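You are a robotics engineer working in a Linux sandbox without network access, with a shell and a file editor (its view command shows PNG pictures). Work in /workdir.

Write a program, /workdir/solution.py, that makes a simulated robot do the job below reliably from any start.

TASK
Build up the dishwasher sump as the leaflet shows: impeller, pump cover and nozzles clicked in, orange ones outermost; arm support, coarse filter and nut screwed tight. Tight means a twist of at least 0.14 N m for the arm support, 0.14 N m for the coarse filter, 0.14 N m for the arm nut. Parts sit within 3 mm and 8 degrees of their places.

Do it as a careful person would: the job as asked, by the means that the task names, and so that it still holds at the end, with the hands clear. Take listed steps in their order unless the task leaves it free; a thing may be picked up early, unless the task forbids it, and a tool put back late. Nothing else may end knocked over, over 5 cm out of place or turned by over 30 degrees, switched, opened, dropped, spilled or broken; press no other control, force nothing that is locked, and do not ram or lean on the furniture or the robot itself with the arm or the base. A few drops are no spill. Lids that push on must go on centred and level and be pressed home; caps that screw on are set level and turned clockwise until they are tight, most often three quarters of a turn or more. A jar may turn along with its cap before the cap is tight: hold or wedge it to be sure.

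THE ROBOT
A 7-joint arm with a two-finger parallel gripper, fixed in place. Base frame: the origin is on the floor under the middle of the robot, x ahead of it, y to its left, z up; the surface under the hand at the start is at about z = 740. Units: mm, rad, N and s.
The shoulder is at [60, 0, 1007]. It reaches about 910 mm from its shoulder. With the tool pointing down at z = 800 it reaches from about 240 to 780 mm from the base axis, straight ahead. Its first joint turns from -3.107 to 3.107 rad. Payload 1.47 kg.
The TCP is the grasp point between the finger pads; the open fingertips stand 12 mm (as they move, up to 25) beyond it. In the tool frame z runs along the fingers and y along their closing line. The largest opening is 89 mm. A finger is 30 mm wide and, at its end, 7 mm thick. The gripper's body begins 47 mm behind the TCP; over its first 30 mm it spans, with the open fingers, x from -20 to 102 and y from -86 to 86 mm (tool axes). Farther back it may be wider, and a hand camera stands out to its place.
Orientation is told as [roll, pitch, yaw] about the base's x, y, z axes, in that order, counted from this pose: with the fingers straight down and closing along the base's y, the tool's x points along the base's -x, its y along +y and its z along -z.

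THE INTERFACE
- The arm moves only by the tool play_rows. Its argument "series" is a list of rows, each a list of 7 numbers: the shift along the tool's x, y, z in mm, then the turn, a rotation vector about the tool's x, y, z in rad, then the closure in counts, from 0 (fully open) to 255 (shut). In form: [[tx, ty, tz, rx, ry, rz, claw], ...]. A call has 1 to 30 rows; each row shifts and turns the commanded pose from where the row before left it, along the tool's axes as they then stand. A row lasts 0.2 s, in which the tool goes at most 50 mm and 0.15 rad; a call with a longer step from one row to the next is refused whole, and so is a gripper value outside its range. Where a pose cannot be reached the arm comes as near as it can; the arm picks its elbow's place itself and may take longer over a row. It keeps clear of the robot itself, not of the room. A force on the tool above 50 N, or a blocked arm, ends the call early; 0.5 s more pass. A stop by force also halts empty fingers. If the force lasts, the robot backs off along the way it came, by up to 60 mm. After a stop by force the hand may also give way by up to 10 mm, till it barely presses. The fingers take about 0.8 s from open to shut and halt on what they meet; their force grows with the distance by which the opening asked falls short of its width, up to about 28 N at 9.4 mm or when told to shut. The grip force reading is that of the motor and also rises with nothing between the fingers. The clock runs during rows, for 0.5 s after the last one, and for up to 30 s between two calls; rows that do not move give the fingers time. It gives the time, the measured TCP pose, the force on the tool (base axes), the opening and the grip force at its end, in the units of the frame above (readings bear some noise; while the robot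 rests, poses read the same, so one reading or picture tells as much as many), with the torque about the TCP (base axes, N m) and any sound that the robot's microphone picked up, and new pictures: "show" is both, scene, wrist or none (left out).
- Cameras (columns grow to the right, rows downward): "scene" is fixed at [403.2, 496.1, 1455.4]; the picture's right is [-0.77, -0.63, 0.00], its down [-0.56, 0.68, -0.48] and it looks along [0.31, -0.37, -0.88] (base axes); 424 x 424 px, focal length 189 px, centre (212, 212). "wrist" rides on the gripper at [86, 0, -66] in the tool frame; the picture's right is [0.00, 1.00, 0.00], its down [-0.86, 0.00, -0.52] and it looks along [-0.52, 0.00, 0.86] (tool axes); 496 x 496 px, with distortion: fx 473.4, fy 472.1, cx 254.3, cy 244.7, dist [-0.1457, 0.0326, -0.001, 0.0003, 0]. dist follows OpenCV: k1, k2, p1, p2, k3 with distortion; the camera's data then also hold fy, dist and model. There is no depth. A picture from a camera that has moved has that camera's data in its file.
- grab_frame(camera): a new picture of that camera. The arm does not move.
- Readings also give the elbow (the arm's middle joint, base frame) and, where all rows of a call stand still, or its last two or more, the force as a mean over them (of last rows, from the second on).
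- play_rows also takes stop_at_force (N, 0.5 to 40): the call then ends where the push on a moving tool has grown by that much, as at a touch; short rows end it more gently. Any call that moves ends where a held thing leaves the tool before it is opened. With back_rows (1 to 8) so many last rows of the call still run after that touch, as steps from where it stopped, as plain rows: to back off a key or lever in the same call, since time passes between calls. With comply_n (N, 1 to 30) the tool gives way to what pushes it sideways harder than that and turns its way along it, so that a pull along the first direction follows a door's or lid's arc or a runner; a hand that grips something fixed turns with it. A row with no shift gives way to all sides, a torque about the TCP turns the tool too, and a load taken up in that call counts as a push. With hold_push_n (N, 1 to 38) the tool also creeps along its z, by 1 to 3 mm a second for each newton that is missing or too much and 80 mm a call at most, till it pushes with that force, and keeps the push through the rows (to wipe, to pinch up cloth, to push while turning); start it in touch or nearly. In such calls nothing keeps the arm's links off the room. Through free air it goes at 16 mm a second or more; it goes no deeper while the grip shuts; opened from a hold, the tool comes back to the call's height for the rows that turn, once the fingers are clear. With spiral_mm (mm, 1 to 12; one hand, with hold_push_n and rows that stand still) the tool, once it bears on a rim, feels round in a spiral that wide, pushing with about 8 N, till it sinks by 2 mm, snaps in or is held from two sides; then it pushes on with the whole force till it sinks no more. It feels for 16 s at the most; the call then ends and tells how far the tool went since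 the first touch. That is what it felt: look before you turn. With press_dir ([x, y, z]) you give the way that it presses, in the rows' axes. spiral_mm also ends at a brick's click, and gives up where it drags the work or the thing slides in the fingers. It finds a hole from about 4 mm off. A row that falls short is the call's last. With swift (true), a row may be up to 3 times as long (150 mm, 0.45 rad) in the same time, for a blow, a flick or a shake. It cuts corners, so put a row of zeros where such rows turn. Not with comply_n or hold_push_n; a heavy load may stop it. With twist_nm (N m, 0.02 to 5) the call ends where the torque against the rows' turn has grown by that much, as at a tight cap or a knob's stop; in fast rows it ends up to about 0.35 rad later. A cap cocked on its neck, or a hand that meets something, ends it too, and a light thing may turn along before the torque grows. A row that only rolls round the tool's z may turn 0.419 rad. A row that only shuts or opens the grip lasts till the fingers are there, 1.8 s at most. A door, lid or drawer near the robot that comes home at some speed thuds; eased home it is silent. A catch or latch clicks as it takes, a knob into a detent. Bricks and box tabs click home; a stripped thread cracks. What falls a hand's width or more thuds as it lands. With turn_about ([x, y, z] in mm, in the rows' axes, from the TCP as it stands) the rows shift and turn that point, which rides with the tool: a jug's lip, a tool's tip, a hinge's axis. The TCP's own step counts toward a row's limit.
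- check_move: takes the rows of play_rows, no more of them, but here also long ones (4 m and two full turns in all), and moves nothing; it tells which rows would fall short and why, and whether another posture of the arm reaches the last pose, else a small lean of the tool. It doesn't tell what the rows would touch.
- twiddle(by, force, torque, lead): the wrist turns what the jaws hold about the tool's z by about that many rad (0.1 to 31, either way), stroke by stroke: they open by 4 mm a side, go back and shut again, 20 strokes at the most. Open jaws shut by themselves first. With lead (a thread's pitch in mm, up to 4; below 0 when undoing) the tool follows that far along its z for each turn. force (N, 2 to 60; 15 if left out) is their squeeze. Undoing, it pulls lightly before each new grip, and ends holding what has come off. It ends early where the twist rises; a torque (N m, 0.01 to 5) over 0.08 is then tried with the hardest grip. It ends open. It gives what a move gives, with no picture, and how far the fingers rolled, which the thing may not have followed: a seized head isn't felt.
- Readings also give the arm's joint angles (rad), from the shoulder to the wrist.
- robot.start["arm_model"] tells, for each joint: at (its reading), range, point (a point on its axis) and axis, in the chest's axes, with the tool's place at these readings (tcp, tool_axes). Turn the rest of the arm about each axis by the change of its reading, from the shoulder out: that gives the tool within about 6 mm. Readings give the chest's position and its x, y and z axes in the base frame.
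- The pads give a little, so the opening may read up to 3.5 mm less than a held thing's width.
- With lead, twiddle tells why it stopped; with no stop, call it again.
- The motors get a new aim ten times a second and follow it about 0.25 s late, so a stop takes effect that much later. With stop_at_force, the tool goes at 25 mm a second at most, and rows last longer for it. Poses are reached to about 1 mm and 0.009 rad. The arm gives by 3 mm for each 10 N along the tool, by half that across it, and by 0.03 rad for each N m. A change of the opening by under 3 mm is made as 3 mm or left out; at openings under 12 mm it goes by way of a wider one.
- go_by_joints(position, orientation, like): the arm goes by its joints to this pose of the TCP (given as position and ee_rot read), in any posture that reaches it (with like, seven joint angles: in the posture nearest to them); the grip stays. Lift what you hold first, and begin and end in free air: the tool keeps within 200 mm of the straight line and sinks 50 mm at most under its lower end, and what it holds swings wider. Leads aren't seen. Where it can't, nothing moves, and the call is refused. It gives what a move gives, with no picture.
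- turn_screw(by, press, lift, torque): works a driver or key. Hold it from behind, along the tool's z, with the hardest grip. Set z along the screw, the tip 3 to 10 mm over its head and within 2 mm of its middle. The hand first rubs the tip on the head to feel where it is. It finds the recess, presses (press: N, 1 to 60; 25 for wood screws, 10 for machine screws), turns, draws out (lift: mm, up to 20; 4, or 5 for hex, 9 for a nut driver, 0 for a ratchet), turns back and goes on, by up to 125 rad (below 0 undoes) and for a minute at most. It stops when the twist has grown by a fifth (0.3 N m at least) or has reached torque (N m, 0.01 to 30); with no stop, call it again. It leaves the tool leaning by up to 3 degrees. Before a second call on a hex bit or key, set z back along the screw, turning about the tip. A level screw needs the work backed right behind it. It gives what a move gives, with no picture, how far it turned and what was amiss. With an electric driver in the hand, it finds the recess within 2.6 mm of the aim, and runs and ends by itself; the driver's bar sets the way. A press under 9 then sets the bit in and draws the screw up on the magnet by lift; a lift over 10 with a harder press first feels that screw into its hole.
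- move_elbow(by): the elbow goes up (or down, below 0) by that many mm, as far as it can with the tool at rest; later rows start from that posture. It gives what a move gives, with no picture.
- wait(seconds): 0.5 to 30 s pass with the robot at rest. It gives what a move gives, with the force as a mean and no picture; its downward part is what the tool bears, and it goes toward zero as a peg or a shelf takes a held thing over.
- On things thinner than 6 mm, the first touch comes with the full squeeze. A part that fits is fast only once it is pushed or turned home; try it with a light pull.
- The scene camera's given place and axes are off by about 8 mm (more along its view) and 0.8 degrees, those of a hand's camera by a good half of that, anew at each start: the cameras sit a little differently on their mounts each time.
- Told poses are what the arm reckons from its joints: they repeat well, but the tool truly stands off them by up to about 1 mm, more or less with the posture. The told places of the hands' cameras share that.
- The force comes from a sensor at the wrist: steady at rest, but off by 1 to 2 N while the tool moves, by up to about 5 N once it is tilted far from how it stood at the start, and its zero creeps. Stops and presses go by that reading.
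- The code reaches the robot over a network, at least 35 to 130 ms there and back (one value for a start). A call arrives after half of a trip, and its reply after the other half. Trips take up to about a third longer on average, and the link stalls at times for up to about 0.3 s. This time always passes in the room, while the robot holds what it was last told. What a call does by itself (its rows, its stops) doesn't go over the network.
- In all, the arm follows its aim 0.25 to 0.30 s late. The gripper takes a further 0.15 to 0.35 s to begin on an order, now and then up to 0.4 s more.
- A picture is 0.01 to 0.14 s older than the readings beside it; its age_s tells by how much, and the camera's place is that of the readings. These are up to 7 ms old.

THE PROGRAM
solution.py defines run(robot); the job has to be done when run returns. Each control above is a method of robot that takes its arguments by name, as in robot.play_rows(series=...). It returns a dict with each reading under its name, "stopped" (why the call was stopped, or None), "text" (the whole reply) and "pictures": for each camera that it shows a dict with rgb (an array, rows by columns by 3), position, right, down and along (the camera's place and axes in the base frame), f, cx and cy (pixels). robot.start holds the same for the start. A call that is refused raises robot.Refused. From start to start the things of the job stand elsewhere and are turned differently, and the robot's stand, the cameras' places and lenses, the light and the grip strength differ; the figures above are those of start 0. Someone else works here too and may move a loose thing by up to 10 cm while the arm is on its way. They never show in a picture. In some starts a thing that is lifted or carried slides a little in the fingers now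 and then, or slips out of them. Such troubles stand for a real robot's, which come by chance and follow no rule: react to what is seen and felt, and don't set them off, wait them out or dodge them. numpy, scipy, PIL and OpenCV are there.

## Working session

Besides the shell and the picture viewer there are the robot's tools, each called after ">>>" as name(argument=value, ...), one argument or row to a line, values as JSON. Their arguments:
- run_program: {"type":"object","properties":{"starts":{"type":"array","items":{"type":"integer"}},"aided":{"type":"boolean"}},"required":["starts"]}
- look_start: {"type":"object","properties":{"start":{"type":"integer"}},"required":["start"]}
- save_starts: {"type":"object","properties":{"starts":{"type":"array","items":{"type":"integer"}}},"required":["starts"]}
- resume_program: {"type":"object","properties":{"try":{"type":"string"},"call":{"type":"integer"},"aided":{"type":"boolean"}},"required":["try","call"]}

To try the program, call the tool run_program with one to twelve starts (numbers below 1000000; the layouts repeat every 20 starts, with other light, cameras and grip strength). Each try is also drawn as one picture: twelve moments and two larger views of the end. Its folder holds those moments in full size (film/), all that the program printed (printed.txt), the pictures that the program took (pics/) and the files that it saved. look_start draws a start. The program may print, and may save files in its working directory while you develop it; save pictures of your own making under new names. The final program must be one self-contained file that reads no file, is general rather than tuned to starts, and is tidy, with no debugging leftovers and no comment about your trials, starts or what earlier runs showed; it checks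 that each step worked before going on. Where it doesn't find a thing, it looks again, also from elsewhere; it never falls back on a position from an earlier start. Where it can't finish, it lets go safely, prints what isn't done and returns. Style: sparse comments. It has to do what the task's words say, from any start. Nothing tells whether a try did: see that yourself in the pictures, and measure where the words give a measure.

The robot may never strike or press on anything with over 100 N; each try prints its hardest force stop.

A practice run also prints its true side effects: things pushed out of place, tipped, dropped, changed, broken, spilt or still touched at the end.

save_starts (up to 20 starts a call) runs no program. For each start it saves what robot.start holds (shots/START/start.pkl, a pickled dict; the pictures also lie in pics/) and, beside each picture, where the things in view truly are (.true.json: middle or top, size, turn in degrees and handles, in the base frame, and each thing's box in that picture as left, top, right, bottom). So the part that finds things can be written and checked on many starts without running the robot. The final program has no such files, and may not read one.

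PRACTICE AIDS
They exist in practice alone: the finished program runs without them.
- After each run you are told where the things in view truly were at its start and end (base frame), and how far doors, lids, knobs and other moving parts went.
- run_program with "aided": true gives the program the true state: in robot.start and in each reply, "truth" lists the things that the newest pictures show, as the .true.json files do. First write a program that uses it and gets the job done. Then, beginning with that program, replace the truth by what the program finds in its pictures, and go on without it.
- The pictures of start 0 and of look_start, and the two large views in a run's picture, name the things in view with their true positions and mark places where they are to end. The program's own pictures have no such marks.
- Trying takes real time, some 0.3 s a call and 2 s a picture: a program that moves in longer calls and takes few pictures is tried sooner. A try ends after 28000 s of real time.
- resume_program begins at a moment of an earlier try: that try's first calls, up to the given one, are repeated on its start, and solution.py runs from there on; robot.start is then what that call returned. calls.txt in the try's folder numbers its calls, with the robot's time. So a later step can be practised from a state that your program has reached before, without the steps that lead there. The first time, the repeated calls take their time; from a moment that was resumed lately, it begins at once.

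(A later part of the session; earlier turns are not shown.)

```bash
cd /workdir; ls dev dev/src runs | head -80; cat dev/src/a_base.py dev/src/b_shapes.py
```

```text
dev:
build.py
hooks.py
lib0.py
lib1.py
lib2.py
m_parts.py
m_sump.py
mont.py
off.py
sol.py
src
t1.py
t10.py
t2.py
t3.py
t4.py
t5.py
t6.py
t7.py
t8.py
t9.py
vis.py
vw.py
x_collect.py
x_near.py

dev/src:
a_base.py
b_shapes.py
c_arm.py
d_vision.py
e_find.py

runs:
002_start1
003_start9
004_start8
005_start0
005_start1
005_start2
005_start3
006_start1
007_start1
008_start1
009_start1
010_start20
010_start21
010_start22
010_start23
010_start24
010_start25
010_start26
010_start27
010_start28
010_start29
011_start30
011_start31
011_start32
011_start33
011_start34
011_start35
011_start36
011_start37
011_start38
011_start39
012_start7
"""Builds up the dishwasher sump in the order of its leaflet.

Parts are found by colour and measured by fitting their edges in wrist pictures.
Lengths are in mm, angles in rad.
"""
import itertools

import cv2
import numpy as np
from scipy.ndimage import distance_transform_edt, maximum_filter
from scipy.spatial import cKDTree
from scipy.spatial.transform import Rotation

TABLE = 740.0
X, Y, Z = np.eye(3)
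DOWN = np.diag([-1.0, 1.0, -1.0])
norm = np.linalg.norm


class Trouble(Exception):
    """A step did not work out."""


def turn(vector):
    return cv2.Rodrigues(np.asarray(vector, float))[0]


def rotvec(R):
    return cv2.Rodrigues(np.ascontiguousarray(R))[0].ravel()


def wrap(angle, period=2 * np.pi):
    return (angle + period / 2) % period - period / 2


def ramp(value, start, end):
    return np.clip((value - start) / (end - start), 0, 1)


def flat(angle):
    return np.array([np.cos(angle), np.sin(angle), 0.0])


def bearing(vector):
    return np.arctan2(vector[1], vector[0])


def between(a, b):
    return np.arctan2(norm(np.cross(a, b)), a @ b)


def swing(a, b):
    """The least rotation that takes direction a to direction b."""
    axis = np.cross(a, b)
    return turn(axis / norm(axis) * between(a, b)) if norm(axis) > 1e-9 else np.eye(3)


def hand(heading, lean=0.0):
    """Tool axes with the camera on the side of heading and the fingers leaning that way."""
    return turn(Z * (heading - np.pi)) @ turn(Y * lean) @ DOWN


class Pose:
    def __init__(self, p=(0, 0, 0), R=np.eye(3)):
        self.p, self.R = np.array(p, float), R

    def __matmul__(self, other):
        return Pose(self.out(other.p), self.R @ other.R)

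    def __add__(self, shift):
        return Pose(self.p + shift, self.R)

    def inverse(self):
        return Pose(-self.p @ self.R, self.R.T)

    def out(self, points):
        return points @ self.R.T + self.p

    def into(self, points):
        return (points - self.p) @ self.R

    def turned(self, R, pivot):
        return Pose(R @ (self.p - pivot) + pivot, R @ self.R)

    def back(self, distance):
        return self + -distance * self.R[:, 2]

    @property
    def axis(self):
        return self.R[:, 2]

    @property
    def yaw(self):
        return bearing(self.R[:, 0])


def gap(points, others):
    return cKDTree(others).query(points)[0].min()
class Sweep:
    """An (r, z) outline swept round a rectangular core; a solid of revolution if there is none."""
    CELL = 0.2

    def __init__(self, outline, at=(0, 0), core=(0, 0), taper=0.0):
        self.outline = np.array(outline, float)
        self.at, self.core, self.taper = np.array(at, float), np.array(core, float), taper
        self.corner = np.array([0, self.outline[:, 1].min() - 2])
        cells = (self.outline - self.corner) / self.CELL
        mask = np.zeros(cells.max(0).astype(int)[::-1] + 12, np.uint8)
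        cv2.fillPoly(mask, [np.round(cells * 16).astype(np.int32)], 1, shift=4)
        self.depth = self.CELL * (cv2.distanceTransform(mask, cv2.DIST_L2, 3)
                                  - cv2.distanceTransform(1 - mask, cv2.DIST_L2, 3))

    def inside(self, points):
        """How deep the points lie in the solid."""
        x, y = np.abs(points[..., 0] - self.at[0]), np.abs(points[..., 1] - self.at[1])
        r = np.hypot(np.maximum(x - self.core[0], 0), np.maximum(y - self.core[1] + self.taper * x, 0))
        rows, columns = self.depth.shape
        return self.depth[np.clip((points[..., 2] - self.corner[1]) / self.CELL + 0.5, 0, rows - 1).astype(int),
                          np.minimum(r / self.CELL + 0.5, columns - 1).astype(int)]

    def loop(self, r, z, step):
        """Points and tangents once round the core."""
        a, b = self.core
        arc = np.linspace(0, np.pi / 2, 16)
        quarter = np.vstack([[a + r, 0], np.c_[a + r * np.cos(arc), b - self.taper * a + r * np.sin(arc)], [0, b + r]])
        length = np.r_[0, np.cumsum(norm(np.diff(quarter, axis=0), axis=1) + 1e-6)]
        count = max(2, int(length[-1] / step))
        s = (np.arange(count) + 0.5) / count * length[-1]
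        here, ahead = (np.c_[np.interp(s + d, length, quarter[:, 0]), np.interp(s + d, length, quarter[:, 1])]
                       for d in (-0.02, 0.02))
        way = (ahead - here) / (norm(ahead - here, axis=1)[:, None] + 1e-9)
        return np.vstack([np.c_[here * sign + self.at, np.full(count, z), way * sign, np.zeros(count)]
                          for sign in itertools.product((1, -1), repeat=2)])

    def sides(self):
        return [(a, b) for a, b in zip(self.outline, np.roll(self.outline, -1, 0)) if a[0] or b[0]]

    def edges(self, step):
        return np.vstack([self.loop(r, z, min(step, r / 2 + self.core.max())) for r, z in self.outline if r > 0])

    def limbs(self, eye, step):
        """The lines along which round walls turn away from the eye."""
        lines = [np.zeros((0, 6))]
        sight = eye[:2] - self.at
        for (r, z0), (r1, z1) in self.sides():
            if r == r1 and z1 > z0 + 2 and r < norm(sight) and not self.core.any():
                z = np.linspace(z0 + 0.5, z1 - 0.5, int((z1 - z0) / step) + 2)
                for sign in (1, -1):
                    foot = self.at + r * flat(bearing(sight) + sign * np.arccos(r / norm(sight)))[:2]
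                    lines.append(np.c_[np.tile(foot, (len(z), 1)), z, np.tile(Z, (len(z), 1))])
        return np.vstack(lines)

    def skin(self, step):
        rings = [self.loop(r, z, step)[:, :3] for a, b in self.sides()
                 for r, z in np.linspace(a, b, int(norm(b - a) / step) + 1, endpoint=False)]
        if self.core.any():
            x, y = np.meshgrid(*(np.linspace(-c, c, int(2 * c / step) + 2) for c in self.core))
            top = np.c_[x.ravel() + self.at[0], y.ravel() + self.at[1], np.full(x.size, self.outline[-1, 1])]
            rings.append(top[np.abs(y.ravel()) <= self.core[1] - self.taper * np.abs(x.ravel())])
        return np.vstack(rings)


def block(r, z0, z1, **where):
    return Sweep([(0, z0), (r, z0), (r, z1), (0, z1)], **where)


class Shape:
    """A main solid, less its holes, with fittings. Its origin is the middle of its underside.

    tilts: how its axis stands when it rests on the table. period: after what turn it looks the same.
    """

    def __init__(self, colour, main, holes=(), fittings=(), tilts=(0,), period=0.0):
        self.colour, self.main, self.holes, self.fittings = colour, main, holes, fittings
        self.tilts, self.period = np.radians(tilts), period
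        size = 2 * (main.core.max() + main.outline[:, 0].max())
        self.step = np.clip(size / 40, 0.8, 3.0)
        self.skin = self.gather(lambda sweep: sweep.skin(np.clip(size / 25, 2.0, 4.5)))
        self.lines = self.gather(lambda sweep: sweep.edges(self.step))
        self.low, self.high = self.skin.min(0) - 0.5, self.skin.max(0) + 0.5
        self.height = self.skin[:, 2].max()
        self.middle = Z * self.height / 2
        self.radius = norm(self.skin - self.middle, axis=1).max()

    def gather(self, sample):
        points = sample(self.main)
        for hole in self.holes:
            points = points[hole.inside(points) < 0.3]
        return np.vstack([points] + [sample(sweep) for sweep in (*self.holes, *self.fittings)])

    def solid(self, points):
        full = self.main.inside(points) > 0.45
        for hole in self.holes:
            full[full] = hole.inside(points[full]) < -0.3
        for fitting in self.fittings:
            full |= fitting.inside(points) > 0.45
        return full

    def edges(self, eye):
        return np.vstack([self.lines] + [sweep.limbs(eye, self.step) for sweep in (self.main, *self.fittings)])

    def resting(self, spot, yaw=0.0, tilt=0.0, level=TABLE):
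        """Its pose when it rests on a level surface with its middle over the spot."""
        R = turn(Z * yaw) @ turn(Y * tilt)
        return Pose([*(spot[:2] - (R @ self.middle)[:2]), level - (self.skin @ R[2]).min()], R)


NECK, WELL, PUMP, DRAIN = (65, 0), (-70, 0), (0, -50), (0, 52)
JETS = (50, 95, 140)
NOZZLE = [(0, 0), (4.8, 0), (4.8, 7), (8.5, 7), (8.5, 16), (6, 19.3), (1.8, 19.3), (0, 19.3)]
SHAPES = {
    'sump': Shape(
        'grey', Sweep([(0, 38), (30.2, 38), (30.2, 73), (26.1, 73), (26.1, 66), (19.2, 66), (19.2, 42), (0, 42)],
                      core=(109.8, 59.8)),
        holes=[block(40.75, 4.4, 42, at=WELL), block(23.8, 36.2, 42, at=PUMP), block(9.85, 34.2, 42, at=DRAIN),
               block(33.8, 36.2, 42, at=NECK)],
        fittings=[Sweep([(33.8, 36.2), (36.6, 36.2), (36.6, 50), (33.8, 50)], at=NECK),
                  Sweep([(40.75, 0), (44, 0), (44, 40), (40.75, 40)], at=WELL),
                  Sweep([(0, 4.4), (19, 4.4), (19, 15), (16, 18), (0, 18)], at=WELL),
                  block(4, 36.2, 49, at=NECK), block(2.5, 36.2, 47, at=PUMP)], period=2 * np.pi),
    'diverter disc': Shape(
        'green', Sweep([(4.4, 0), (32.5, 0), (32.5, 4), (9, 4), (9, 15), (8, 16), (4.4, 16)]),
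        holes=[block(6.9, 0, 4, at=21 * flat(a)[:2]) for a in (0, 2 * np.pi / 3)], period=2 * np.pi),
    'check valve': Shape(
        'red', Sweep([(0, 0), (9.3, 0), (9.3, 7), (6, 7), (6, 22.3), (4.5, 23.8), (0, 23.8)]), tilts=(0, 102)),
    'impeller': Shape(
        'white', Sweep([(2.8, 0), (19.5, 0), (19.5, 2.5), (7, 2.5), (7, 17), (6, 18), (2.8, 18)])),
    'pump cover': Shape('dark', Sweep([(0, 0), (23.4, 0), (23.4, 23.5), (21.9, 25), (0, 25)])),
    'arm support': Shape(
        'dark', Sweep([(0, 14), (38.5, 14), (38.5, 0), (42, 0), (42, 18), (15, 18), (15, 62.3), (10, 62.3),
                       (10, 100.8), (8.5, 102.3), (4, 102.3), (4, 113), (0, 113)]), tilts=(0, 110.8)),
    'filter screen': Shape(
        'grey', block(25, 0, 3, core=(110, 60)),
        holes=[block(16.3, 0, 3, at=NECK), block(40.75, 0, 3, at=WELL)],
        fittings=[Sweep([(40.75, 0), (45, 0), (45, 14), (40.75, 14)], at=WELL), block(1, 3, 17, core=(4, 25))],
        period=2 * np.pi),
    'fine filter': Shape(
        'grey', Sweep([(36, 0), (39, 0), (39, 76), (40, 76), (40, 86), (36, 86)]), tilts=(0, 90)),
    'coarse filter': Shape(
        'blue', Sweep([(0, 82.4), (21.5, 82.4), (21.5, 0), (24, 0), (24, 82.4), (41, 82.4), (41, 85.7), (0, 85.7)]),
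        fittings=[block(1, 85.7, 101, core=(21, 4.5))], tilts=(0, 78), period=np.pi),
    'bearing ring': Shape('white', Sweep([(10.4, 0), (18, 0), (18, 10), (11.4, 10), (10.4, 9)])),
    'spray arm': Shape(
        'grey', block(6, 0, 16, core=(150, 18), taper=0.074),
        holes=[block(10.4, 0, 16)] + [block(5.15, 8.5, 16, at=(side * r, 0)) for r in JETS for side in (1, -1)],
        fittings=[Sweep([(10.4, 16), (19, 16), (19, 20), (10.4, 20)])], period=np.pi),
    'blue nozzle': Shape('blue', Sweep(NOZZLE), tilts=(0, 90)),
    'orange nozzle': Shape('orange', Sweep(NOZZLE), tilts=(0, 90)),
    'thrust washer': Shape('dark', Sweep([(10.5, 0), (16, 0), (16, 8), (11.3, 8), (10.5, 7.2)])),
    'arm nut': Shape('blue', Sweep([(0, 0), (15.3, 0), (15.3, 12.3), (13, 15.3), (0, 15.3)])),
    'nozzle holder': Shape('tan', block(1, 0, 10, core=(64, 41.5)), period=np.pi),
    'leaflet': Shape('grey', block(1, 0, 8, core=(147.5, 209)), tilts=(60,)),
}


class Body:
    """A thing in the room; it moves along with its carrier, if it has one."""

    def __init__(self, name, pose):
        self.name, self.shape = name, SHAPES[name]
        self.carrier, self.local = None, pose

    @property
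    def pose(self):
        return self.carrier.pose @ self.local if self.carrier else self.local

    @pose.setter
    def pose(self, pose):
        self.local = self.carrier.pose.inverse() @ pose if self.carrier else pose

    @property
    def middle(self):
        return self.pose.out(self.shape.middle)

    def ride(self, carrier):
        pose, self.carrier = self.pose, carrier
        self.pose = pose

    def skin(self):
        return self.pose.out(self.shape.skin)
```

```bash
cd /workdir; cat dev/src/c_arm.py dev/src/d_vision.py
```

```text
OPEN = 88.8
CAMERA = Pose([86.5, 0, -65.7], np.array([[0, 1, 0], [-0.856, 0, -0.517], [-0.517, 0, 0.856]]).T)


def fingertip(width):
    """How far the fingertips stand beyond the TCP."""
    return np.sqrt(55 ** 2 - (width / 2 - 9) ** 2) - 30


def hand_boxes(width):
    """Boxes (least corner, greatest corner) round the hand's half with y > 0: three of a finger, then the body."""
    half, tip = width / 2, fingertip(width)
    return np.array([[[-15, half, tip - 38], [15, half + 7, tip]],
                     [[-11, half + 4, tip - 40], [11, half + 13, tip - 16]],
                     [[-15, half + 2, tip - 56], [15, half + 20, tip - 37]],
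                     [[-17, min(half + 2, 16), -100], [17, half + 41, tip - 50]],
                     [[-20, -1, -77], [20, 50, -47]],
                     [[-40, -1, -170], [40, 52, -77]],
                     [[0, -1, -105], [112, 45, -47]]])


class Chain:
    """The arm's kinematics, used to choose postures with the elbow up."""
    WRIST = 247
    FOLD = 2.72

    def __init__(self, start):
        model = start['arm_model']
        chest = Pose(start['chest position'], np.array(start['chest axes'], float).T)
        self.zero, self.limits = np.array(model['at']), np.array(model['range']) + [0.08, -0.08]
        self.points = chest.out(np.array(model['point'], float))
        axes = np.array(model['axis']) @ chest.R.T
        self.axes = axes / norm(axes, axis=1)[:, None]
        self.tool = chest @ Pose(model['tcp'], Rotation.from_matrix(np.array(model['tool_axes']).T).as_matrix())
        self.base = self.points[0] * [1, 1, 0]

    def forward(self, q):
        """The tool's pose, and each joint's axis and place."""
        R, shift, axes, points = np.eye(3), np.zeros(3), np.empty((7, 3)), np.empty((7, 3))
        for i in range(7):
            axes[i], points[i] = R @ self.axes[i], R @ self.points[i] + shift
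            R = R @ turn(self.axes[i] * (q[i] - self.zero[i]))
            shift = points[i] - R @ self.points[i]
        return Pose(shift, R) @ self.tool, axes, points

    def solve(self, pose, near=None):
        """Joint angles for the pose, or None."""
        wrist = pose.back(self.WRIST).p - self.points[1]
        if not 170 < norm(wrist) < 725:
            return None
        if near is None:
            far = np.clip((norm(wrist[:2]) - 250) / 450, 0, 1)
            roll = bearing(wrist) - bearing(swing(pose.axis, -Z) @ pose.R[:, 0])
            near = [bearing(wrist), 1.3 * far - 0.6, 0, 2.6 - 1.5 * far, 0, 1.1, wrap(roll)]
        q = np.array(near, float)
        for i in range(45):
            tool, axes, points = self.forward(q)
            error = np.r_[(pose.p - tool.p) / 300, rotvec(pose.R @ tool.R.T)]
            J = np.r_[np.cross(axes, tool.p - points).T / 300, axes.T]
            inverse = J.T @ np.linalg.inv(J @ J.T + 1e-3 * np.eye(6))
            pull = -q * [0, 0, 0.5, 0, 0.08, 0, 0] * (i < 25)
            step = inverse @ error + pull - inverse @ (J @ pull)
            q += step * min(1, 0.4 / (np.abs(step).max() + 1e-9))
            if np.abs(step).max() < 2e-3:
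                break
        q[6] = wrap(q[6])
        free = np.all((q > self.limits[:, 0]) & (q < self.limits[:, 1])) and 0.45 < q[3] < self.FOLD
        return q if free and norm(error) < 3e-3 else None


class Arm:
    """Moves the robot and keeps track of the measured and the commanded pose."""

    def __init__(self, robot):
        self.robot, self.chain = robot, Chain(robot.start)
        self.read(robot.start)
        self.aim, self.claw = self.pose, 0

    def read(self, reply):
        self.pose = Pose(reply['position'], Rotation.from_euler('xyz', reply['ee_rot']).as_matrix() @ DOWN)
        self.q, self.width = np.array(reply['joint angles']), reply['width']
        self.force = np.array(reply.get('mean force', reply['force']))
        trace(self, reply)  #dev
        return reply

    def call(self, control, **arguments):
        note_call(control, arguments)  #dev
        try:
            return self.read(getattr(self.robot, control)(**arguments))
        except self.robot.Refused as refusal:
            raise Trouble(f'the robot refused a move ({refusal})') from None

    def play(self, steps, rest=0, **options):
        """Plays steps (shift and turn in tool axes), then so many rows at rest."""
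        rows = [[*map(float, step), self.claw] for step in [*steps, *np.zeros((rest, 6))]]
        for first in range(0, len(rows), 30):
            reply = self.call('play_rows', series=rows[first:first + 30], **options)
            for row in rows[first:first + 30]:
                self.aim = self.aim @ Pose(row[:3], turn(row[3:6]))
            if reply['stopped'] or norm(self.aim.p - self.pose.p) > 3 or 'hold_push_n' in options:
                self.aim = self.pose
                break
        return reply

    def move(self, goal, step=30.0, rest=2, **options):
        """Goes in a straight line."""
        shift, spin = goal.p - self.aim.p, rotvec(self.aim.R.T @ goal.R)
        count = int(max(norm(shift) / step, norm(spin) / 0.12)) + 1
        steps = [np.r_[shift @ self.aim.R @ turn(spin * i / count), spin] / count for i in range(count)]
        return self.play(steps, rest, **options)

    def jump(self, goal, q):
        reply = self.call('go_by_joints', position=goal.p.tolist(), like=q.tolist(),
                          orientation=Rotation.from_matrix(goal.R @ DOWN).as_euler('xyz').tolist())
        self.aim = goal if norm(goal.p - self.pose.p) < 3 else self.pose
        return reply

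    def grip(self, width):
        self.claw = int(np.clip(round((OPEN - width) / 0.35), 0, 255)) if width > 0 else 255
        return self.play([], 1)
def slide(direction, spread):
    return np.r_[direction * spread, 0, 0, 0]


def spin(axis, spread):
    return np.r_[0, 0, 0, axis * spread]


def through_box(start, rays, low, high):
    """Where rays enter and leave a box."""
    rays = np.where(np.abs(rays) < 1e-9, 1e-9, rays)
    a, b = (low - start) / rays, (high - start) / rays
    return np.minimum(a, b).max(-1), np.maximum(a, b).min(-1)


class View:
    """A wrist picture, with the hand as it stood."""

    def __init__(self, picture, tool, width, eye):
        self.rgb, self.tool, self.width, self.eye = picture['rgb'], tool, width, eye
        axes = np.array([picture['right'], picture['down'], picture['along']]).T
        self.told = Pose(picture['position'], Rotation.from_matrix(axes).as_matrix())
        self.focal = np.array([picture['f'], picture.get('fy', picture['f'])])
        self.centre = np.array([picture['cx'], picture['cy']])
        self.dist = np.array(picture.get('dist', np.zeros(5)), float)
        self.size = np.array(self.rgb.shape[1::-1])
        root = np.sqrt(cv2.GaussianBlur(self.rgb.astype(np.float32), (0, 0), 0.6) + 4)
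        light = root.mean(2)
        self.tones = np.dstack([light, root[..., 0] - root[..., 2], 1.5 * (root[..., 1] - light)])
        self.fields = {}

    @property
    def camera(self):
        return self.told @ self.eye.mount

    def project(self, points, camera=None):
        local = (camera or self.camera).into(points)
        depth = np.maximum(local[..., 2], 1.0)
        x, y = local[..., 0] / depth, local[..., 1] / depth
        k1, k2, p1, p2, k3 = self.dist
        r2 = np.minimum(x * x + y * y, 1.0)
        gain = 1 + r2 * (k1 + r2 * (k2 + r2 * k3)) + 2 * p1 * y + 2 * p2 * x
        return np.stack([x * gain + p2 * r2, y * gain + p1 * r2], -1) * self.focal + self.centre

    def rays(self, pixels):
        ideal = cv2.undistortPoints(((pixels - self.centre) / self.focal).reshape(-1, 1, 2), np.eye(3), self.dist)
        return np.c_[ideal[:, 0], np.ones(len(ideal))] @ self.camera.R.T

    def ground(self, pixels, level):
        rays, eye = self.rays(pixels), self.camera.p
        return eye + rays * ((level - eye[2]) / np.minimum(rays[:, 2:], -0.05))

    def shows(self, points, margin=4):
        """Which points are in the picture and not behind a finger."""
        pixels = self.project(points)
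        shown = np.all((pixels > margin) & (pixels < self.size - 1 - margin), axis=1)
        start, end = self.tool.into(points), self.tool.into(self.camera.p)
        mirror = np.where(start[:, 1:2] < 0, [1, -1, 1], 1)
        for low, high in hand_boxes(self.width)[:4]:
            enter, leave = through_box(start * mirror, (end - start) * mirror, low - 0.7, high + 0.7)
            shown &= (enter > leave) | (leave < 0)
        return shown

    def field(self, blur):
        """Edge directions as doubled angles, and edge strength, blurred."""
        if blur not in self.fields:
            dx, dy = (cv2.Sobel(self.tones, cv2.CV_32F, i, 1 - i, scale=1 / 8) for i in (1, 0))
            along, across = (dx * dx - dy * dy).sum(2), 2 * (dx * dy).sum(2)
            strength = np.hypot(along, across)
            field = np.dstack([along, across, strength]) / (strength + 0.04)[..., None]
            self.fields[blur] = cv2.GaussianBlur(field, (0, 0), blur)
        return self.fields[blur]

    def agreement(self, pixels, normals, blur):
        """How much edge runs across the normals at these pixels, and how much there is in all."""
        field = cv2.remap(self.field(blur), pixels.astype(np.float32), None, cv2.INTER_LINEAR)
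        nx, ny = normals.T
        return field[..., 0] * (nx * nx - ny * ny) + field[..., 1] * 2 * nx * ny, field[..., 2]

    def nearest_edges(self, pixels, normals, spread):
        """The offset along each normal to the likeliest edge, and its strength."""
        reach = np.ceil(2 * spread) + 1.5
        t = np.arange(-reach, reach + 0.01, 0.5)
        grid = pixels[:, None] + normals[:, None] * t[:, None]
        side = normals[:, None, ::-1] * [1, -1]
        profile = sum(cv2.remap(self.tones, (grid + k * side).astype(np.float32), None, cv2.INTER_LINEAR,
                                borderMode=cv2.BORDER_REPLICATE) for k in (-1, 0, 1)) / 3
        slope = norm(profile[:, 2:] - profile[:, :-2], axis=2)
        before, peak, after, t = slope[:, :-2], slope[:, 1:-1], slope[:, 2:], t[2:-2]
        offset = t + 0.25 * (before - after) / np.minimum(before - 2 * peak + after, -1e-6)
        merit = ((peak >= before) & (peak > after)) * np.sqrt(peak) * np.exp(-0.5 * (t / spread) ** 2)
        best = np.arange(len(pixels)), merit.argmax(1)
        found = merit[best] > 0
        return offset[best] * found, peak[best] * found


class Eye:
    """Measures bodies by their edges."""
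    MARCH = np.linspace(0, 1, 44) ** 1.5

    def __init__(self):
        self.mount, self.calibrated = Pose(), False
        self.bodies = []

    def unhidden(self, points, view, blockers):
        shown = view.shows(points)
        eye = view.camera.p
        for shape, pose in blockers:
            index = np.flatnonzero(shown)
            start = pose.into(points[index])
            rays = pose.into(eye) - start
            rays /= norm(rays, axis=1)[:, None]
            enter, leave = through_box(start, rays, shape.low, shape.high)
            enter = np.maximum(enter, 0.8)
            met = enter < leave
            if met.any():
                t = enter[met, None] + (leave - enter)[met, None] * self.MARCH
                shown[index[met]] = ~shape.solid(start[met, None] + rays[met, None] * t[..., None]).any(1)
        return shown

    def outline(self, body, pose, view, most=700):
        """The body's edges that the view should show, in the body's frame."""
        edges = body.shape.edges(pose.into(view.camera.p))
        edges = edges[view.shows(pose.out(edges[:, :3]))]
        edges = edges[np.random.default_rng(0).permutation(len(edges))[:2 * most]]
        blockers = [(body.shape, pose)] + [(other.shape, other.pose) for other in self.bodies if other is not body]
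        return edges[self.unhidden(pose.out(edges[:, :3]), view, blockers)][:most]

    @staticmethod
    def image(edges, pose, view):
        points = pose.out(edges[:, :3])
        pixels = view.project(points)
        way = view.project(points + 0.3 * edges[:, 3:] @ pose.R.T) - pixels
        return points, pixels, way[:, ::-1] * [1, -1] / (norm(way, axis=1)[:, None] + 1e-9)

    @staticmethod
    def moved(body, pose, move):
        return pose.turned(turn(move[3:]), pose.out(body.shape.middle)) + move[:3]

    def search(self, body, pose, view, moves, keep=3):
        """The best poses on a grid that spans the moves, both ways; coarse grids are searched again more finely."""
        edges = self.outline(body, pose, view, 160)
        if len(edges) < 12:
            return [pose]
        pixels = view.project(pose.out(edges[:, :3]))
        spans = np.array([10 * norm(view.project(self.moved(body, pose, 0.1 * move).out(edges[:, :3])) - pixels,
                                    axis=1).mean() for move in moves])
        blur = next((b for b in (1, 1.5, 2, 3, 4) if np.prod(2 * spans // (1.6 * b) + 1) < 2000 * keep), 6)
        ticks = [np.linspace(-1, 1, 2 * int(span / (1.6 * blur) + 0.5) + 1) * (span > 0.8 * blur) for span in spans]
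        grid = np.array(list(itertools.product(*ticks))) @ moves
        scores = np.zeros(len(grid))
        turns, group = np.unique(grid[:, 3:], axis=0, return_inverse=True)
        for i, vector in enumerate(turns):
            members = np.flatnonzero(group.ravel() == i)
            points, _, normals = self.image(edges, self.moved(body, pose, np.r_[0, 0, 0, vector]), view)
            for chunk in np.array_split(members, len(members) // 2000 + 1):
                scores[chunk] = view.agreement(view.project(points + grid[chunk, None, :3]), normals, blur)[0].sum(1)
        scores = scores.reshape([len(t) for t in ticks])
        peaks = np.flatnonzero(scores == maximum_filter(scores, 3))
        peaks = peaks[np.argsort(-scores.ravel()[peaks])][:keep]
        poses = [self.moved(body, pose, grid[i]) for i in peaks if i == peaks[0] or scores.flat[i] > 0.7 * scores.max()]
        if blur > 1.5 and keep > 1:
            finer = moves * np.minimum(2.6 * blur / spans, 1)[:, None]
            poses = [self.search(body, near, view, finer, 1)[0] for near in poses]
        return poses

    def refine(self, body, pose, views, moves, spread, calibrate=False):
        """Fits the pose along the moves, and the camera's mount if asked; gives the pose and the share of edges met."""
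        count, unknown = len(moves), len(moves) + 6 * calibrate
        nudges = np.diag([5, 5, 5, 0.01, 0.01, 0.01])
        total, outlines, met = np.zeros(unknown), None, []
        for i, sigma in enumerate(np.r_[np.geomspace(spread, 1, 3 + int(spread)), 1, 0.8]):
            if outlines is None or i % 3 == 2:
                outlines = [self.outline(body, pose, view) for view in views]
            H, g, met = 4 * np.eye(unknown), -4 * total, []
            for view, edges in zip(views, outlines):
                if len(edges) < 12:
                    continue
                points, pixels, normals = self.image(edges, pose, view)
                offset, strength = view.nearest_edges(pixels, normals, sigma)
                shifted = [view.project(self.moved(body, pose, 0.01 * move).out(edges[:, :3])) for move in moves]
                shifted += [view.project(points, view.camera @ Pose(0.01 * n[:3], turn(0.01 * n[3:])))
                            for n in nudges[:6 * calibrate]]
                J = 100 * ((np.array(shifted) - pixels) * normals).sum(2)
                weight = np.minimum(strength / 0.3, 1) ** 2 / (1 + (2 * offset / sigma) ** 2)
                H += J * weight @ J.T
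                g += J @ (weight * offset)
                along, everything = view.agreement(pixels[None], normals, 2)
                met.append(ramp(strength, 0.09, 0.24) * np.exp(-0.5 * (offset / 0.8) ** 2)
                           * ramp(along[0] / (everything[0] + 0.01), 0.0, 0.4))
            step = np.linalg.solve(H, g)
            total += step
            pose = self.moved(body, pose, step[:count] @ moves)
            if calibrate:
                nudge = step[count:] @ nudges
                self.mount = self.mount @ Pose(nudge[:3], turn(nudge[3:]))
        return pose, np.concatenate(met).mean() if met else 0.0

    def fit(self, body, views, moves, pose=None, fine=()):
        """The pose within the moves that suits the views best, and the share of edges met there."""
        starts = self.search(body, pose or body.pose, views[0], np.array(moves))
        fits = [self.refine(body, start, views, np.array([*moves, *fine]), 2.5) for start in starts]
        return max(fits, key=lambda fit: fit[1])
```

```bash
cd /workdir; cat dev/src/e_find.py dev/hooks.py dev/build.py dev/off.py dev/x_collect.py dev/t4.py
```

```text
def chroma(view):
    """Warmth, greenness and lightness of each pixel, as logarithms."""
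    red, green, blue = np.log(cv2.GaussianBlur(view.rgb.astype(np.float32), (0, 0), 1.0) + 6).transpose(2, 0, 1)
    return np.dstack([red - blue, green - (red + blue) / 2, (red + green + blue) / 3])


def table_tint(views):
    """The wood's colour: that of the warmer pixels."""
    tints = np.vstack([chroma(view)[::4, ::4].reshape(-1, 3) for view in views])
    split = tints[:, 0].mean()
    for _ in range(8):
        warm = tints[:, 0] > split
        split = (np.median(tints[warm, 0]) + np.median(tints[~warm, 0])) / 2
    return np.median(tints[warm], axis=0)


def colours(view, wood):
    """How far each pixel is of each colour, from 0 to 1."""
    warm, green, light = (chroma(view) - wood).astype(np.float32).transpose(2, 0, 1)
    layers = {'blue': ramp(-warm, 0.56, 0.72), 'green': ramp(green, 0.1, 0.18),
              'red': ramp(-green, 0.16, 0.25) * ramp(warm, 0.1, 0.3)}
    layers['orange'] = ramp(warm, 0.26, 0.42) * (1 - layers['red'])
    plain = 1 - np.max(list(layers.values()), axis=0)
    grey = ramp(-warm, 0.14, 0.28) * plain
    bare = plain - grey
    grey *= cv2.erode(plain, np.ones((5, 5)))
    light -= cv2.blur(light * bare, (71, 71)) / (cv2.blur(bare, (71, 71)) + 0.01)
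    white = grey * ramp(light, 0.0, 0.25)
    layers.update(grey=grey, white=white, dark=np.maximum(grey - white, bare * ramp(light, -0.5, -0.9)),
                  wood=bare, tan=bare * ramp(warm, -0.1, 0.25))
    return layers


def loose_moves(shape, pose, reach, angle):
    """The ways in which a resting thing may be off."""
    turns = shape.period or pose.axis[2] < 0.99
    return [slide(X, reach), slide(Y, reach)] + [spin(Z, angle)] * bool(turns)


class Chart:
    """The table from above, put together from views; it finds things by their colour and outline."""
    CELL = 2.0

    def __init__(self, views, wood, level, table=None):
        self.views, self.level = views, level
        self.painted = [colours(view, wood) for view in views]
        frames = [view.ground(np.array([[0, 0], [0, 1], [1, 0], [1, 1.0]]) * view.size, level)[:, :2] for view in views]
        frames = [np.clip(frame, view.camera.p[:2] - 450, view.camera.p[:2] + 450) for frame, view in zip(frames, views)]
        self.corner = np.min(frames, axis=(0, 1))
        size = self.cell(np.max(frames, axis=(0, 1))) + 1
        self.layers = {name: np.zeros(size, np.float32) for name in self.painted[0]}
        weights = np.full(size, 1e-30, np.float32)
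        for view, frame, painted in zip(views, frames, self.painted):
            patch = tuple(map(slice, self.cell(frame.min(0)), self.cell(frame.max(0))))
            spots = np.mgrid[patch].transpose(1, 2, 0) * self.CELL + self.corner
            points = np.dstack([spots, np.full(spots.shape[:2], level + 10)])
            weight = view.shows(points.reshape(-1, 3)).reshape(spots.shape[:2])
            weight = weight * np.exp(-norm(spots - view.camera.p[:2], axis=2) / 25)
            pixels = view.project(points).astype(np.float32)
            weights[patch] += weight
            for name, layer in painted.items():
                self.layers[name][patch] += weight * cv2.remap(layer, pixels, None, cv2.INTER_LINEAR)
        self.seen = weights > 1e-25
        nearest = tuple(distance_transform_edt(~self.seen, return_distances=False, return_indices=True))
        self.layers = {name: (layer / weights)[nearest] for name, layer in self.layers.items()}
        self.layers['wood'] *= self.seen
        self.table = self.table_corners() if table is None else table

    def table_corners(self):
        bare = cv2.morphologyEx(np.uint8(self.layers['wood'] > 0.8), cv2.MORPH_OPEN, np.ones((7, 7)))
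        _, labels, stats, _ = cv2.connectedComponentsWithStats(bare)
        cells = np.argwhere(labels == 1 + stats[1:, cv2.CC_STAT_AREA].argmax())
        return cv2.boxPoints(cv2.minAreaRect(np.float32(cells))) * self.CELL + self.corner

    def inset(self, point):
        """How far the point is inside the table's edge."""
        return cv2.pointPolygonTest(np.float32(self.table), (float(point[0]), float(point[1])), True)

    def fill(self, mask, points, value):
        return cv2.fillConvexPoly(mask, cv2.convexHull(self.cell(points)[:, ::-1].astype(np.int32)), value)

    def cell(self, points):
        return np.round((points[..., :2] - self.corner) / self.CELL).astype(int)

    def stencil(self, shape, pose):
        """Weights that set the shape's lower part, as seen from above, against its surroundings."""
        half = int(1.3 * shape.radius / self.CELL) + 8
        points = pose.out(shape.skin)
        height = np.minimum(points[:, 2:] - self.level, 110)
        cells = np.round(points[:, :2] * (1 + (height - 10) / 450) / self.CELL).astype(int) + half
        whole, inner = np.zeros((2, 2 * half + 1, 2 * half + 1), np.uint8)
        whole[tuple(cells.T)] = inner[tuple(cells[height[:, 0] < 110].T)] = 1
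        whole, inner = (cv2.morphologyEx(mask, cv2.MORPH_CLOSE, np.ones((3, 3))) for mask in (whole, inner))
        outer = cv2.dilate(inner, cv2.getStructuringElement(cv2.MORPH_ELLIPSE, (11, 11))) > whole
        return np.float32(inner / inner.sum() - outer / outer.sum())

    def seeds(self, shape, taken, count):
        """Resting poses at which the shape's colour stands out in its form."""
        free = np.ones(self.layers['wood'].shape, np.uint8)
        for body in taken:
            self.fill(free, body.skin(), 0)
        layer, found = self.layers[shape.colour] * free, []
        free &= self.fill(np.zeros_like(free), self.table, 1) & self.seen
        for tilt in shape.tilts:
            span = 2 * np.pi if tilt % np.pi else shape.period * (shape.radius > 70)
            yaws = np.arange(0, span or 0.1, np.pi / np.clip(shape.radius // 8, 4, 18))
            scores = [cv2.filter2D(layer, -1, self.stencil(shape, shape.resting(np.zeros(2), yaw, tilt, self.level)),
                                   borderType=cv2.BORDER_REPLICATE) * free for yaw in yaws]
            best = np.max(scores, axis=0)
            peaks = np.argwhere((best == maximum_filter(best, int(min(shape.radius, 80) / self.CELL))) & (best > 0.12))
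            for i, j in sorted(peaks, key=lambda peak: -best[tuple(peak)])[:count]:
                spot = self.corner + self.CELL * np.array([i, j])
                yaw = yaws[np.argmax([score[i, j] for score in scores])]
                ways = (yaw, yaw + np.pi) if span > 4 else (yaw,)
                found += [(best[i, j], shape.resting(spot, way, tilt, self.level)) for way in ways]
        return [pose for score, pose in found if score > 0.45 * max(seed[0] for seed in found)]

    def nearest_views(self, body):
        points = body.skin()[::7]
        merit = [view.shows(points).mean() - norm(view.camera.p - body.middle) / 1000 for view in self.views]
        order = np.argsort(merit)[::-1][:2]
        return [i for i in order if i == order[0] or self.views[i].shows(points).mean() > 0.3]

    def weigh(self, eye, body):
        """Fits the body to the views; tells how well its edges and its colour agree with them."""
        shape, chosen = body.shape, self.nearest_views(body)[:2 if eye.calibrated else 1]
        views = [self.views[i] for i in chosen]
        reach = min(5 + 0.2 * np.ptp(body.skin()[:, 2]) + 0.06 * shape.radius, 36)
        moves = loose_moves(shape, body.pose, reach, 25 / shape.radius)
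        body.pose, share = eye.fit(body, views, moves, fine=[] if eye.calibrated else [slide(Z, 15)])
        if shape.period and shape.radius < 70:
            body.pose, share = eye.fit(body, views, [spin(body.pose.axis, shape.period / 2)], fine=moves[:2])
        points = body.skin()[::3]
        shown = np.any([view.shows(points) for view in views], axis=0).mean()
        placed = np.mean([self.inset(point) > 0 for point in points[::len(points) // 40]])
        points = points[eye.unhidden(points, views[0], [(shape, body.pose)] + [(b.shape, b.pose) for b in eye.bodies])]
        if len(points) < 0.02 * len(shape.skin):
            return 0.0
        column, row = np.round(views[0].project(points)).astype(int).T
        colour = self.painted[chosen[0]][shape.colour][row, column].mean()
        return share * placed * np.sqrt(ramp(colour, 0.15, 1) * ramp(shown, 0, 0.7))

    def find(self, eye, names):
        """Adds those of the named things that the chart shows to the eye's bodies."""
        names, found = list(names), []
        for large in ('sump', 'filter screen', 'spray arm', 'leaflet', 'coarse filter', 'arm support', 'fine filter', None):
            guesses = []
            for name in sorted(set(names) & {large} if large else set(names)):
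                for pose in self.seeds(SHAPES[name], eye.bodies, names.count(name) + 3):
                    body = Body(name, pose)
                    guesses.append((self.weigh(eye, body), body))
            for merit, body in sorted(guesses, key=lambda guess: -guess[0]):
                clear = all(gap(body.skin()[::5] * [1, 1, 0], other.skin() * [1, 1, 0]) > 3 for other in eye.bodies
                            if other.name == body.name or norm(other.middle - body.middle) < 25)
                seen(body, merit, clear and body.name in names)  #dev
                if body.name in names and merit > 0.3 and clear:
                    names.remove(body.name)
                    found.append(body)
                    eye.bodies.append(body)
            names = [name for name in names if name != large]
        return found
import pickle, os, time as _time
_LOG = None
_CALLS = [0]
_T = [0.0]
np.set_printoptions(suppress=True, precision=2, linewidth=200)
def log(*a):
    global _LOG
    if _LOG is None: _LOG = open('log.txt', 'w')
    print('[%d %.0f]' % (_CALLS[0], _T[0]), *a, file=_LOG, flush=True)
_LAST = [None]
def note_call(control, arguments):
    _LAST[0] = (control, {k: (len(v) if k == 'series' else v) for k, v in arguments.items() if k not in ('like', 'orientation', 'position')})
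def trace(arm, reply):
    _T[0] = reply['t']
    if _LAST[0] is None: return
    _CALLS[0] += 1
    known = ('stopped', 'text', 't', 'position', 'ee_rot', 'force', 'mean force', 'ft_torque', 'width', 'grasp_force', 'joint angles', 'elbow', "joints allow a turn about the tool's z of", 'pictures', 'chest position', 'chest axes', 'truth')
    extra = {k: v for k, v in reply.items() if k not in known}
    log('   .', _LAST[0][0][:5], _LAST[0][1], 'p', reply['position'], 'F', arm.force, 'T', reply['ft_torque'], 'w', reply['width'], 'STOP %s' % reply['stopped'] if reply['stopped'] else '', extra or '')
def save_view(name, reply, arm):
    pickle.dump(dict(pic=reply['pictures']['wrist'], p=arm.pose.p, R=arm.pose.R, q=arm.q, width=arm.width, truth=reply.get('truth')), open(name + '.pkl', 'wb'))
def overlay(eye, body, pose, view, zoom=2, crop=True):
    im = cv2.resize((255 * (view.rgb[..., ::-1] / 255.) ** .7).astype(np.uint8), None, fx=zoom, fy=zoom, interpolation=cv2.INTER_CUBIC)
    edges = eye.outline(body, pose, view)
    if len(edges) < 3: return im
    _, px, n = eye.image(edges, pose, view); off, st = view.nearest_edges(px, n, 1.0)
    for u, d, s in zip(px, off, st): cv2.circle(im, tuple(np.round((u + .5) * zoom - .5).astype(int)), 1, (0, 255, 0) if abs(d) < .8 and s > .17 else (0, 0, 255), -1)
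    if crop:
        lo, hi = (np.maximum(px.min(0) - 15, 0) * zoom).astype(int), ((px.max(0) + 15) * zoom).astype(int)
        im = im[lo[1]:hi[1], lo[0]:hi[0]]
    return im
SEEN = []
def seen(body, merit, ok): SEEN.append((body, merit, ok))
import sys, glob, re
def source(final=False, extra=None):
    parts = [open(f).read().rstrip('\n') for f in sorted(glob.glob('/workdir/dev/src/*.py'))]
    if not final: parts.insert(1, open('/workdir/dev/hooks.py').read())
    if extra: parts.append(open(extra).read())
    s = '\n\n\n'.join(parts) + '\n'
    if final: s = ''.join(l for l in s.splitlines(True) if not l.rstrip().endswith('#dev'))
    return s
if __name__ == '__main__':
    final = '--final' in sys.argv; a = [x for x in sys.argv[1:] if x != '--final']
    open('/workdir/solution.py', 'w').write(source(final, a[0] if a else None))
    open('/workdir/dev/sol.py', 'w').write(source(False))
    compile(open('/workdir/solution.py').read(), 'solution.py', 'exec')
import sys, glob, json, time; sys.path.insert(0, '/workdir/dev')
import build; open('/workdir/dev/sol.py', 'w').write(build.source())
from sol import *
import sol
from mont import mont
def load(f, eye):
    d = pickle.load(open(f, 'rb')); v = View(d['pic'], Pose(d['p'], d['R']), d['width'], eye); v.d = d; return v
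def fitsize(im, s):
    f = s / max(im.shape[:2]); return cv2.resize(im, None, fx=f, fy=f, interpolation=cv2.INTER_AREA if f < 1 else cv2.INTER_CUBIC)
NAMES = {'dishwasher sump': 'sump', 'pump impeller': 'impeller'}
MOUNTS = pickle.load(open('/workdir/tmp/mounts.pkl', 'rb'))
def scene(d):
    eye = Eye(); eye.mount = Pose(*MOUNTS[d]); eye.calibrated = True
    T = json.load(open(d + '/truth.json'))
    for t in T: t['name'] = NAMES.get(t['name'], t['name'])
    return eye, T, [load(f, eye) for f in sorted(glob.glob(d + '/v*.pkl'))]
DIRS = sorted(glob.glob('/workdir/runs/01[01]_start*'))
def run(robot):
    import json
    arm = Arm(robot); ch = arm.chain; truth = {}
    def snap(name):
        r = arm.play([], 1, show='wrist'); save_view(name, r, arm)
        for t in r.get('truth') or []: truth[(t['name'], tuple(t['centre']))] = t
    def go(pose):
        q = ch.solve(pose)
        if q is None: log('noik', pose.p); return False
        try: arm.jump(pose, q)
        except Trouble as t: log(t, pose.p, q); return False
        return True
    log('start', arm.pose.p, arm.q)
    arm.move(arm.pose + Z * max(0, 1120 - arm.pose.p[2]), 45)
    n = 0
    for r, bs in ((370, (100, 62, 24, -14, -52)), (690, (-56, -30, -4, 22, 48, 74, 100))):
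        for b in np.radians(bs):
            R = hand(b, 0.543)
            if go(Pose(ch.base + r * flat(b) + Z * (TABLE + 490) - R @ CAMERA.p, R)): snap('v%02d' % n)
            n += 1
    c = np.array([t for t in truth.values() if t['name'] == 'dishwasher sump'][0]['centre']) * [1, 1, 0]
    b = bearing(c - ch.base); c = ch.base + flat(b) * min(norm(c - ch.base), 600)
    n = 0
    go(Pose(c + Z * 1060, hand(b)))
    for z, hs in ((990, (-1.6, 0, 1.6)), (900, (2.4, 0.8, -0.8, -2.4))):
        for h in hs:
            if go(Pose(c + Z * z, hand(b + h))): snap('c%02d' % n)
            n += 1
    json.dump(list(truth.values()), open('truth.json', 'w'))
from off import *
import pickle
mounts = {}
for d in sorted(glob.glob('/workdir/runs/01[01]_start*')):
    T = json.load(open(d + '/truth.json')); t = [t for t in T if t['name'] == 'dishwasher sump'][0]
    eye = Eye(); sump = Body('sump', Pose([*t['centre'][:2], 740], turn(Z * np.radians(t['yaw']))))
    V = [load(f, eye) for f in sorted(glob.glob(d + '/c*.pkl'))]; t0 = time.time()
    M = np.array([slide(X, 15), slide(Y, 15), spin(Z, 0.1)])
    pose, s = eye.refine(sump, sump.pose, V[:3], M, 14, True)
    pose, s = eye.refine(sump, pose, V, M, 5, True); m1 = eye.mount
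    S = [v for v in (load(f, eye) for f in sorted(glob.glob(d + '/v*.pkl'))) if len(eye.outline(sump, pose, v)) > 200]
    pose2, s2 = eye.refine(sump, pose, V + S, np.array([*M, slide(Z, 3)]), 3, True)
    print(d[-2:], pose.p[:2] - t['centre'][:2], '%.2f' % s, m1.p, rotvec(m1.R) * 200, '|', pose2.p - [*t['centre'][:2], 740], '%.2f' % s2, eye.mount.p - m1.p, (rotvec(eye.mount.R) - rotvec(m1.R)) * 200, '%.1fs' % (time.time() - t0), np.median(V[0].rgb))
    mounts[d] = (eye.mount.p, eye.mount.R)
pickle.dump(mounts, open('/workdir/tmp/mounts.pkl', 'wb'))
```

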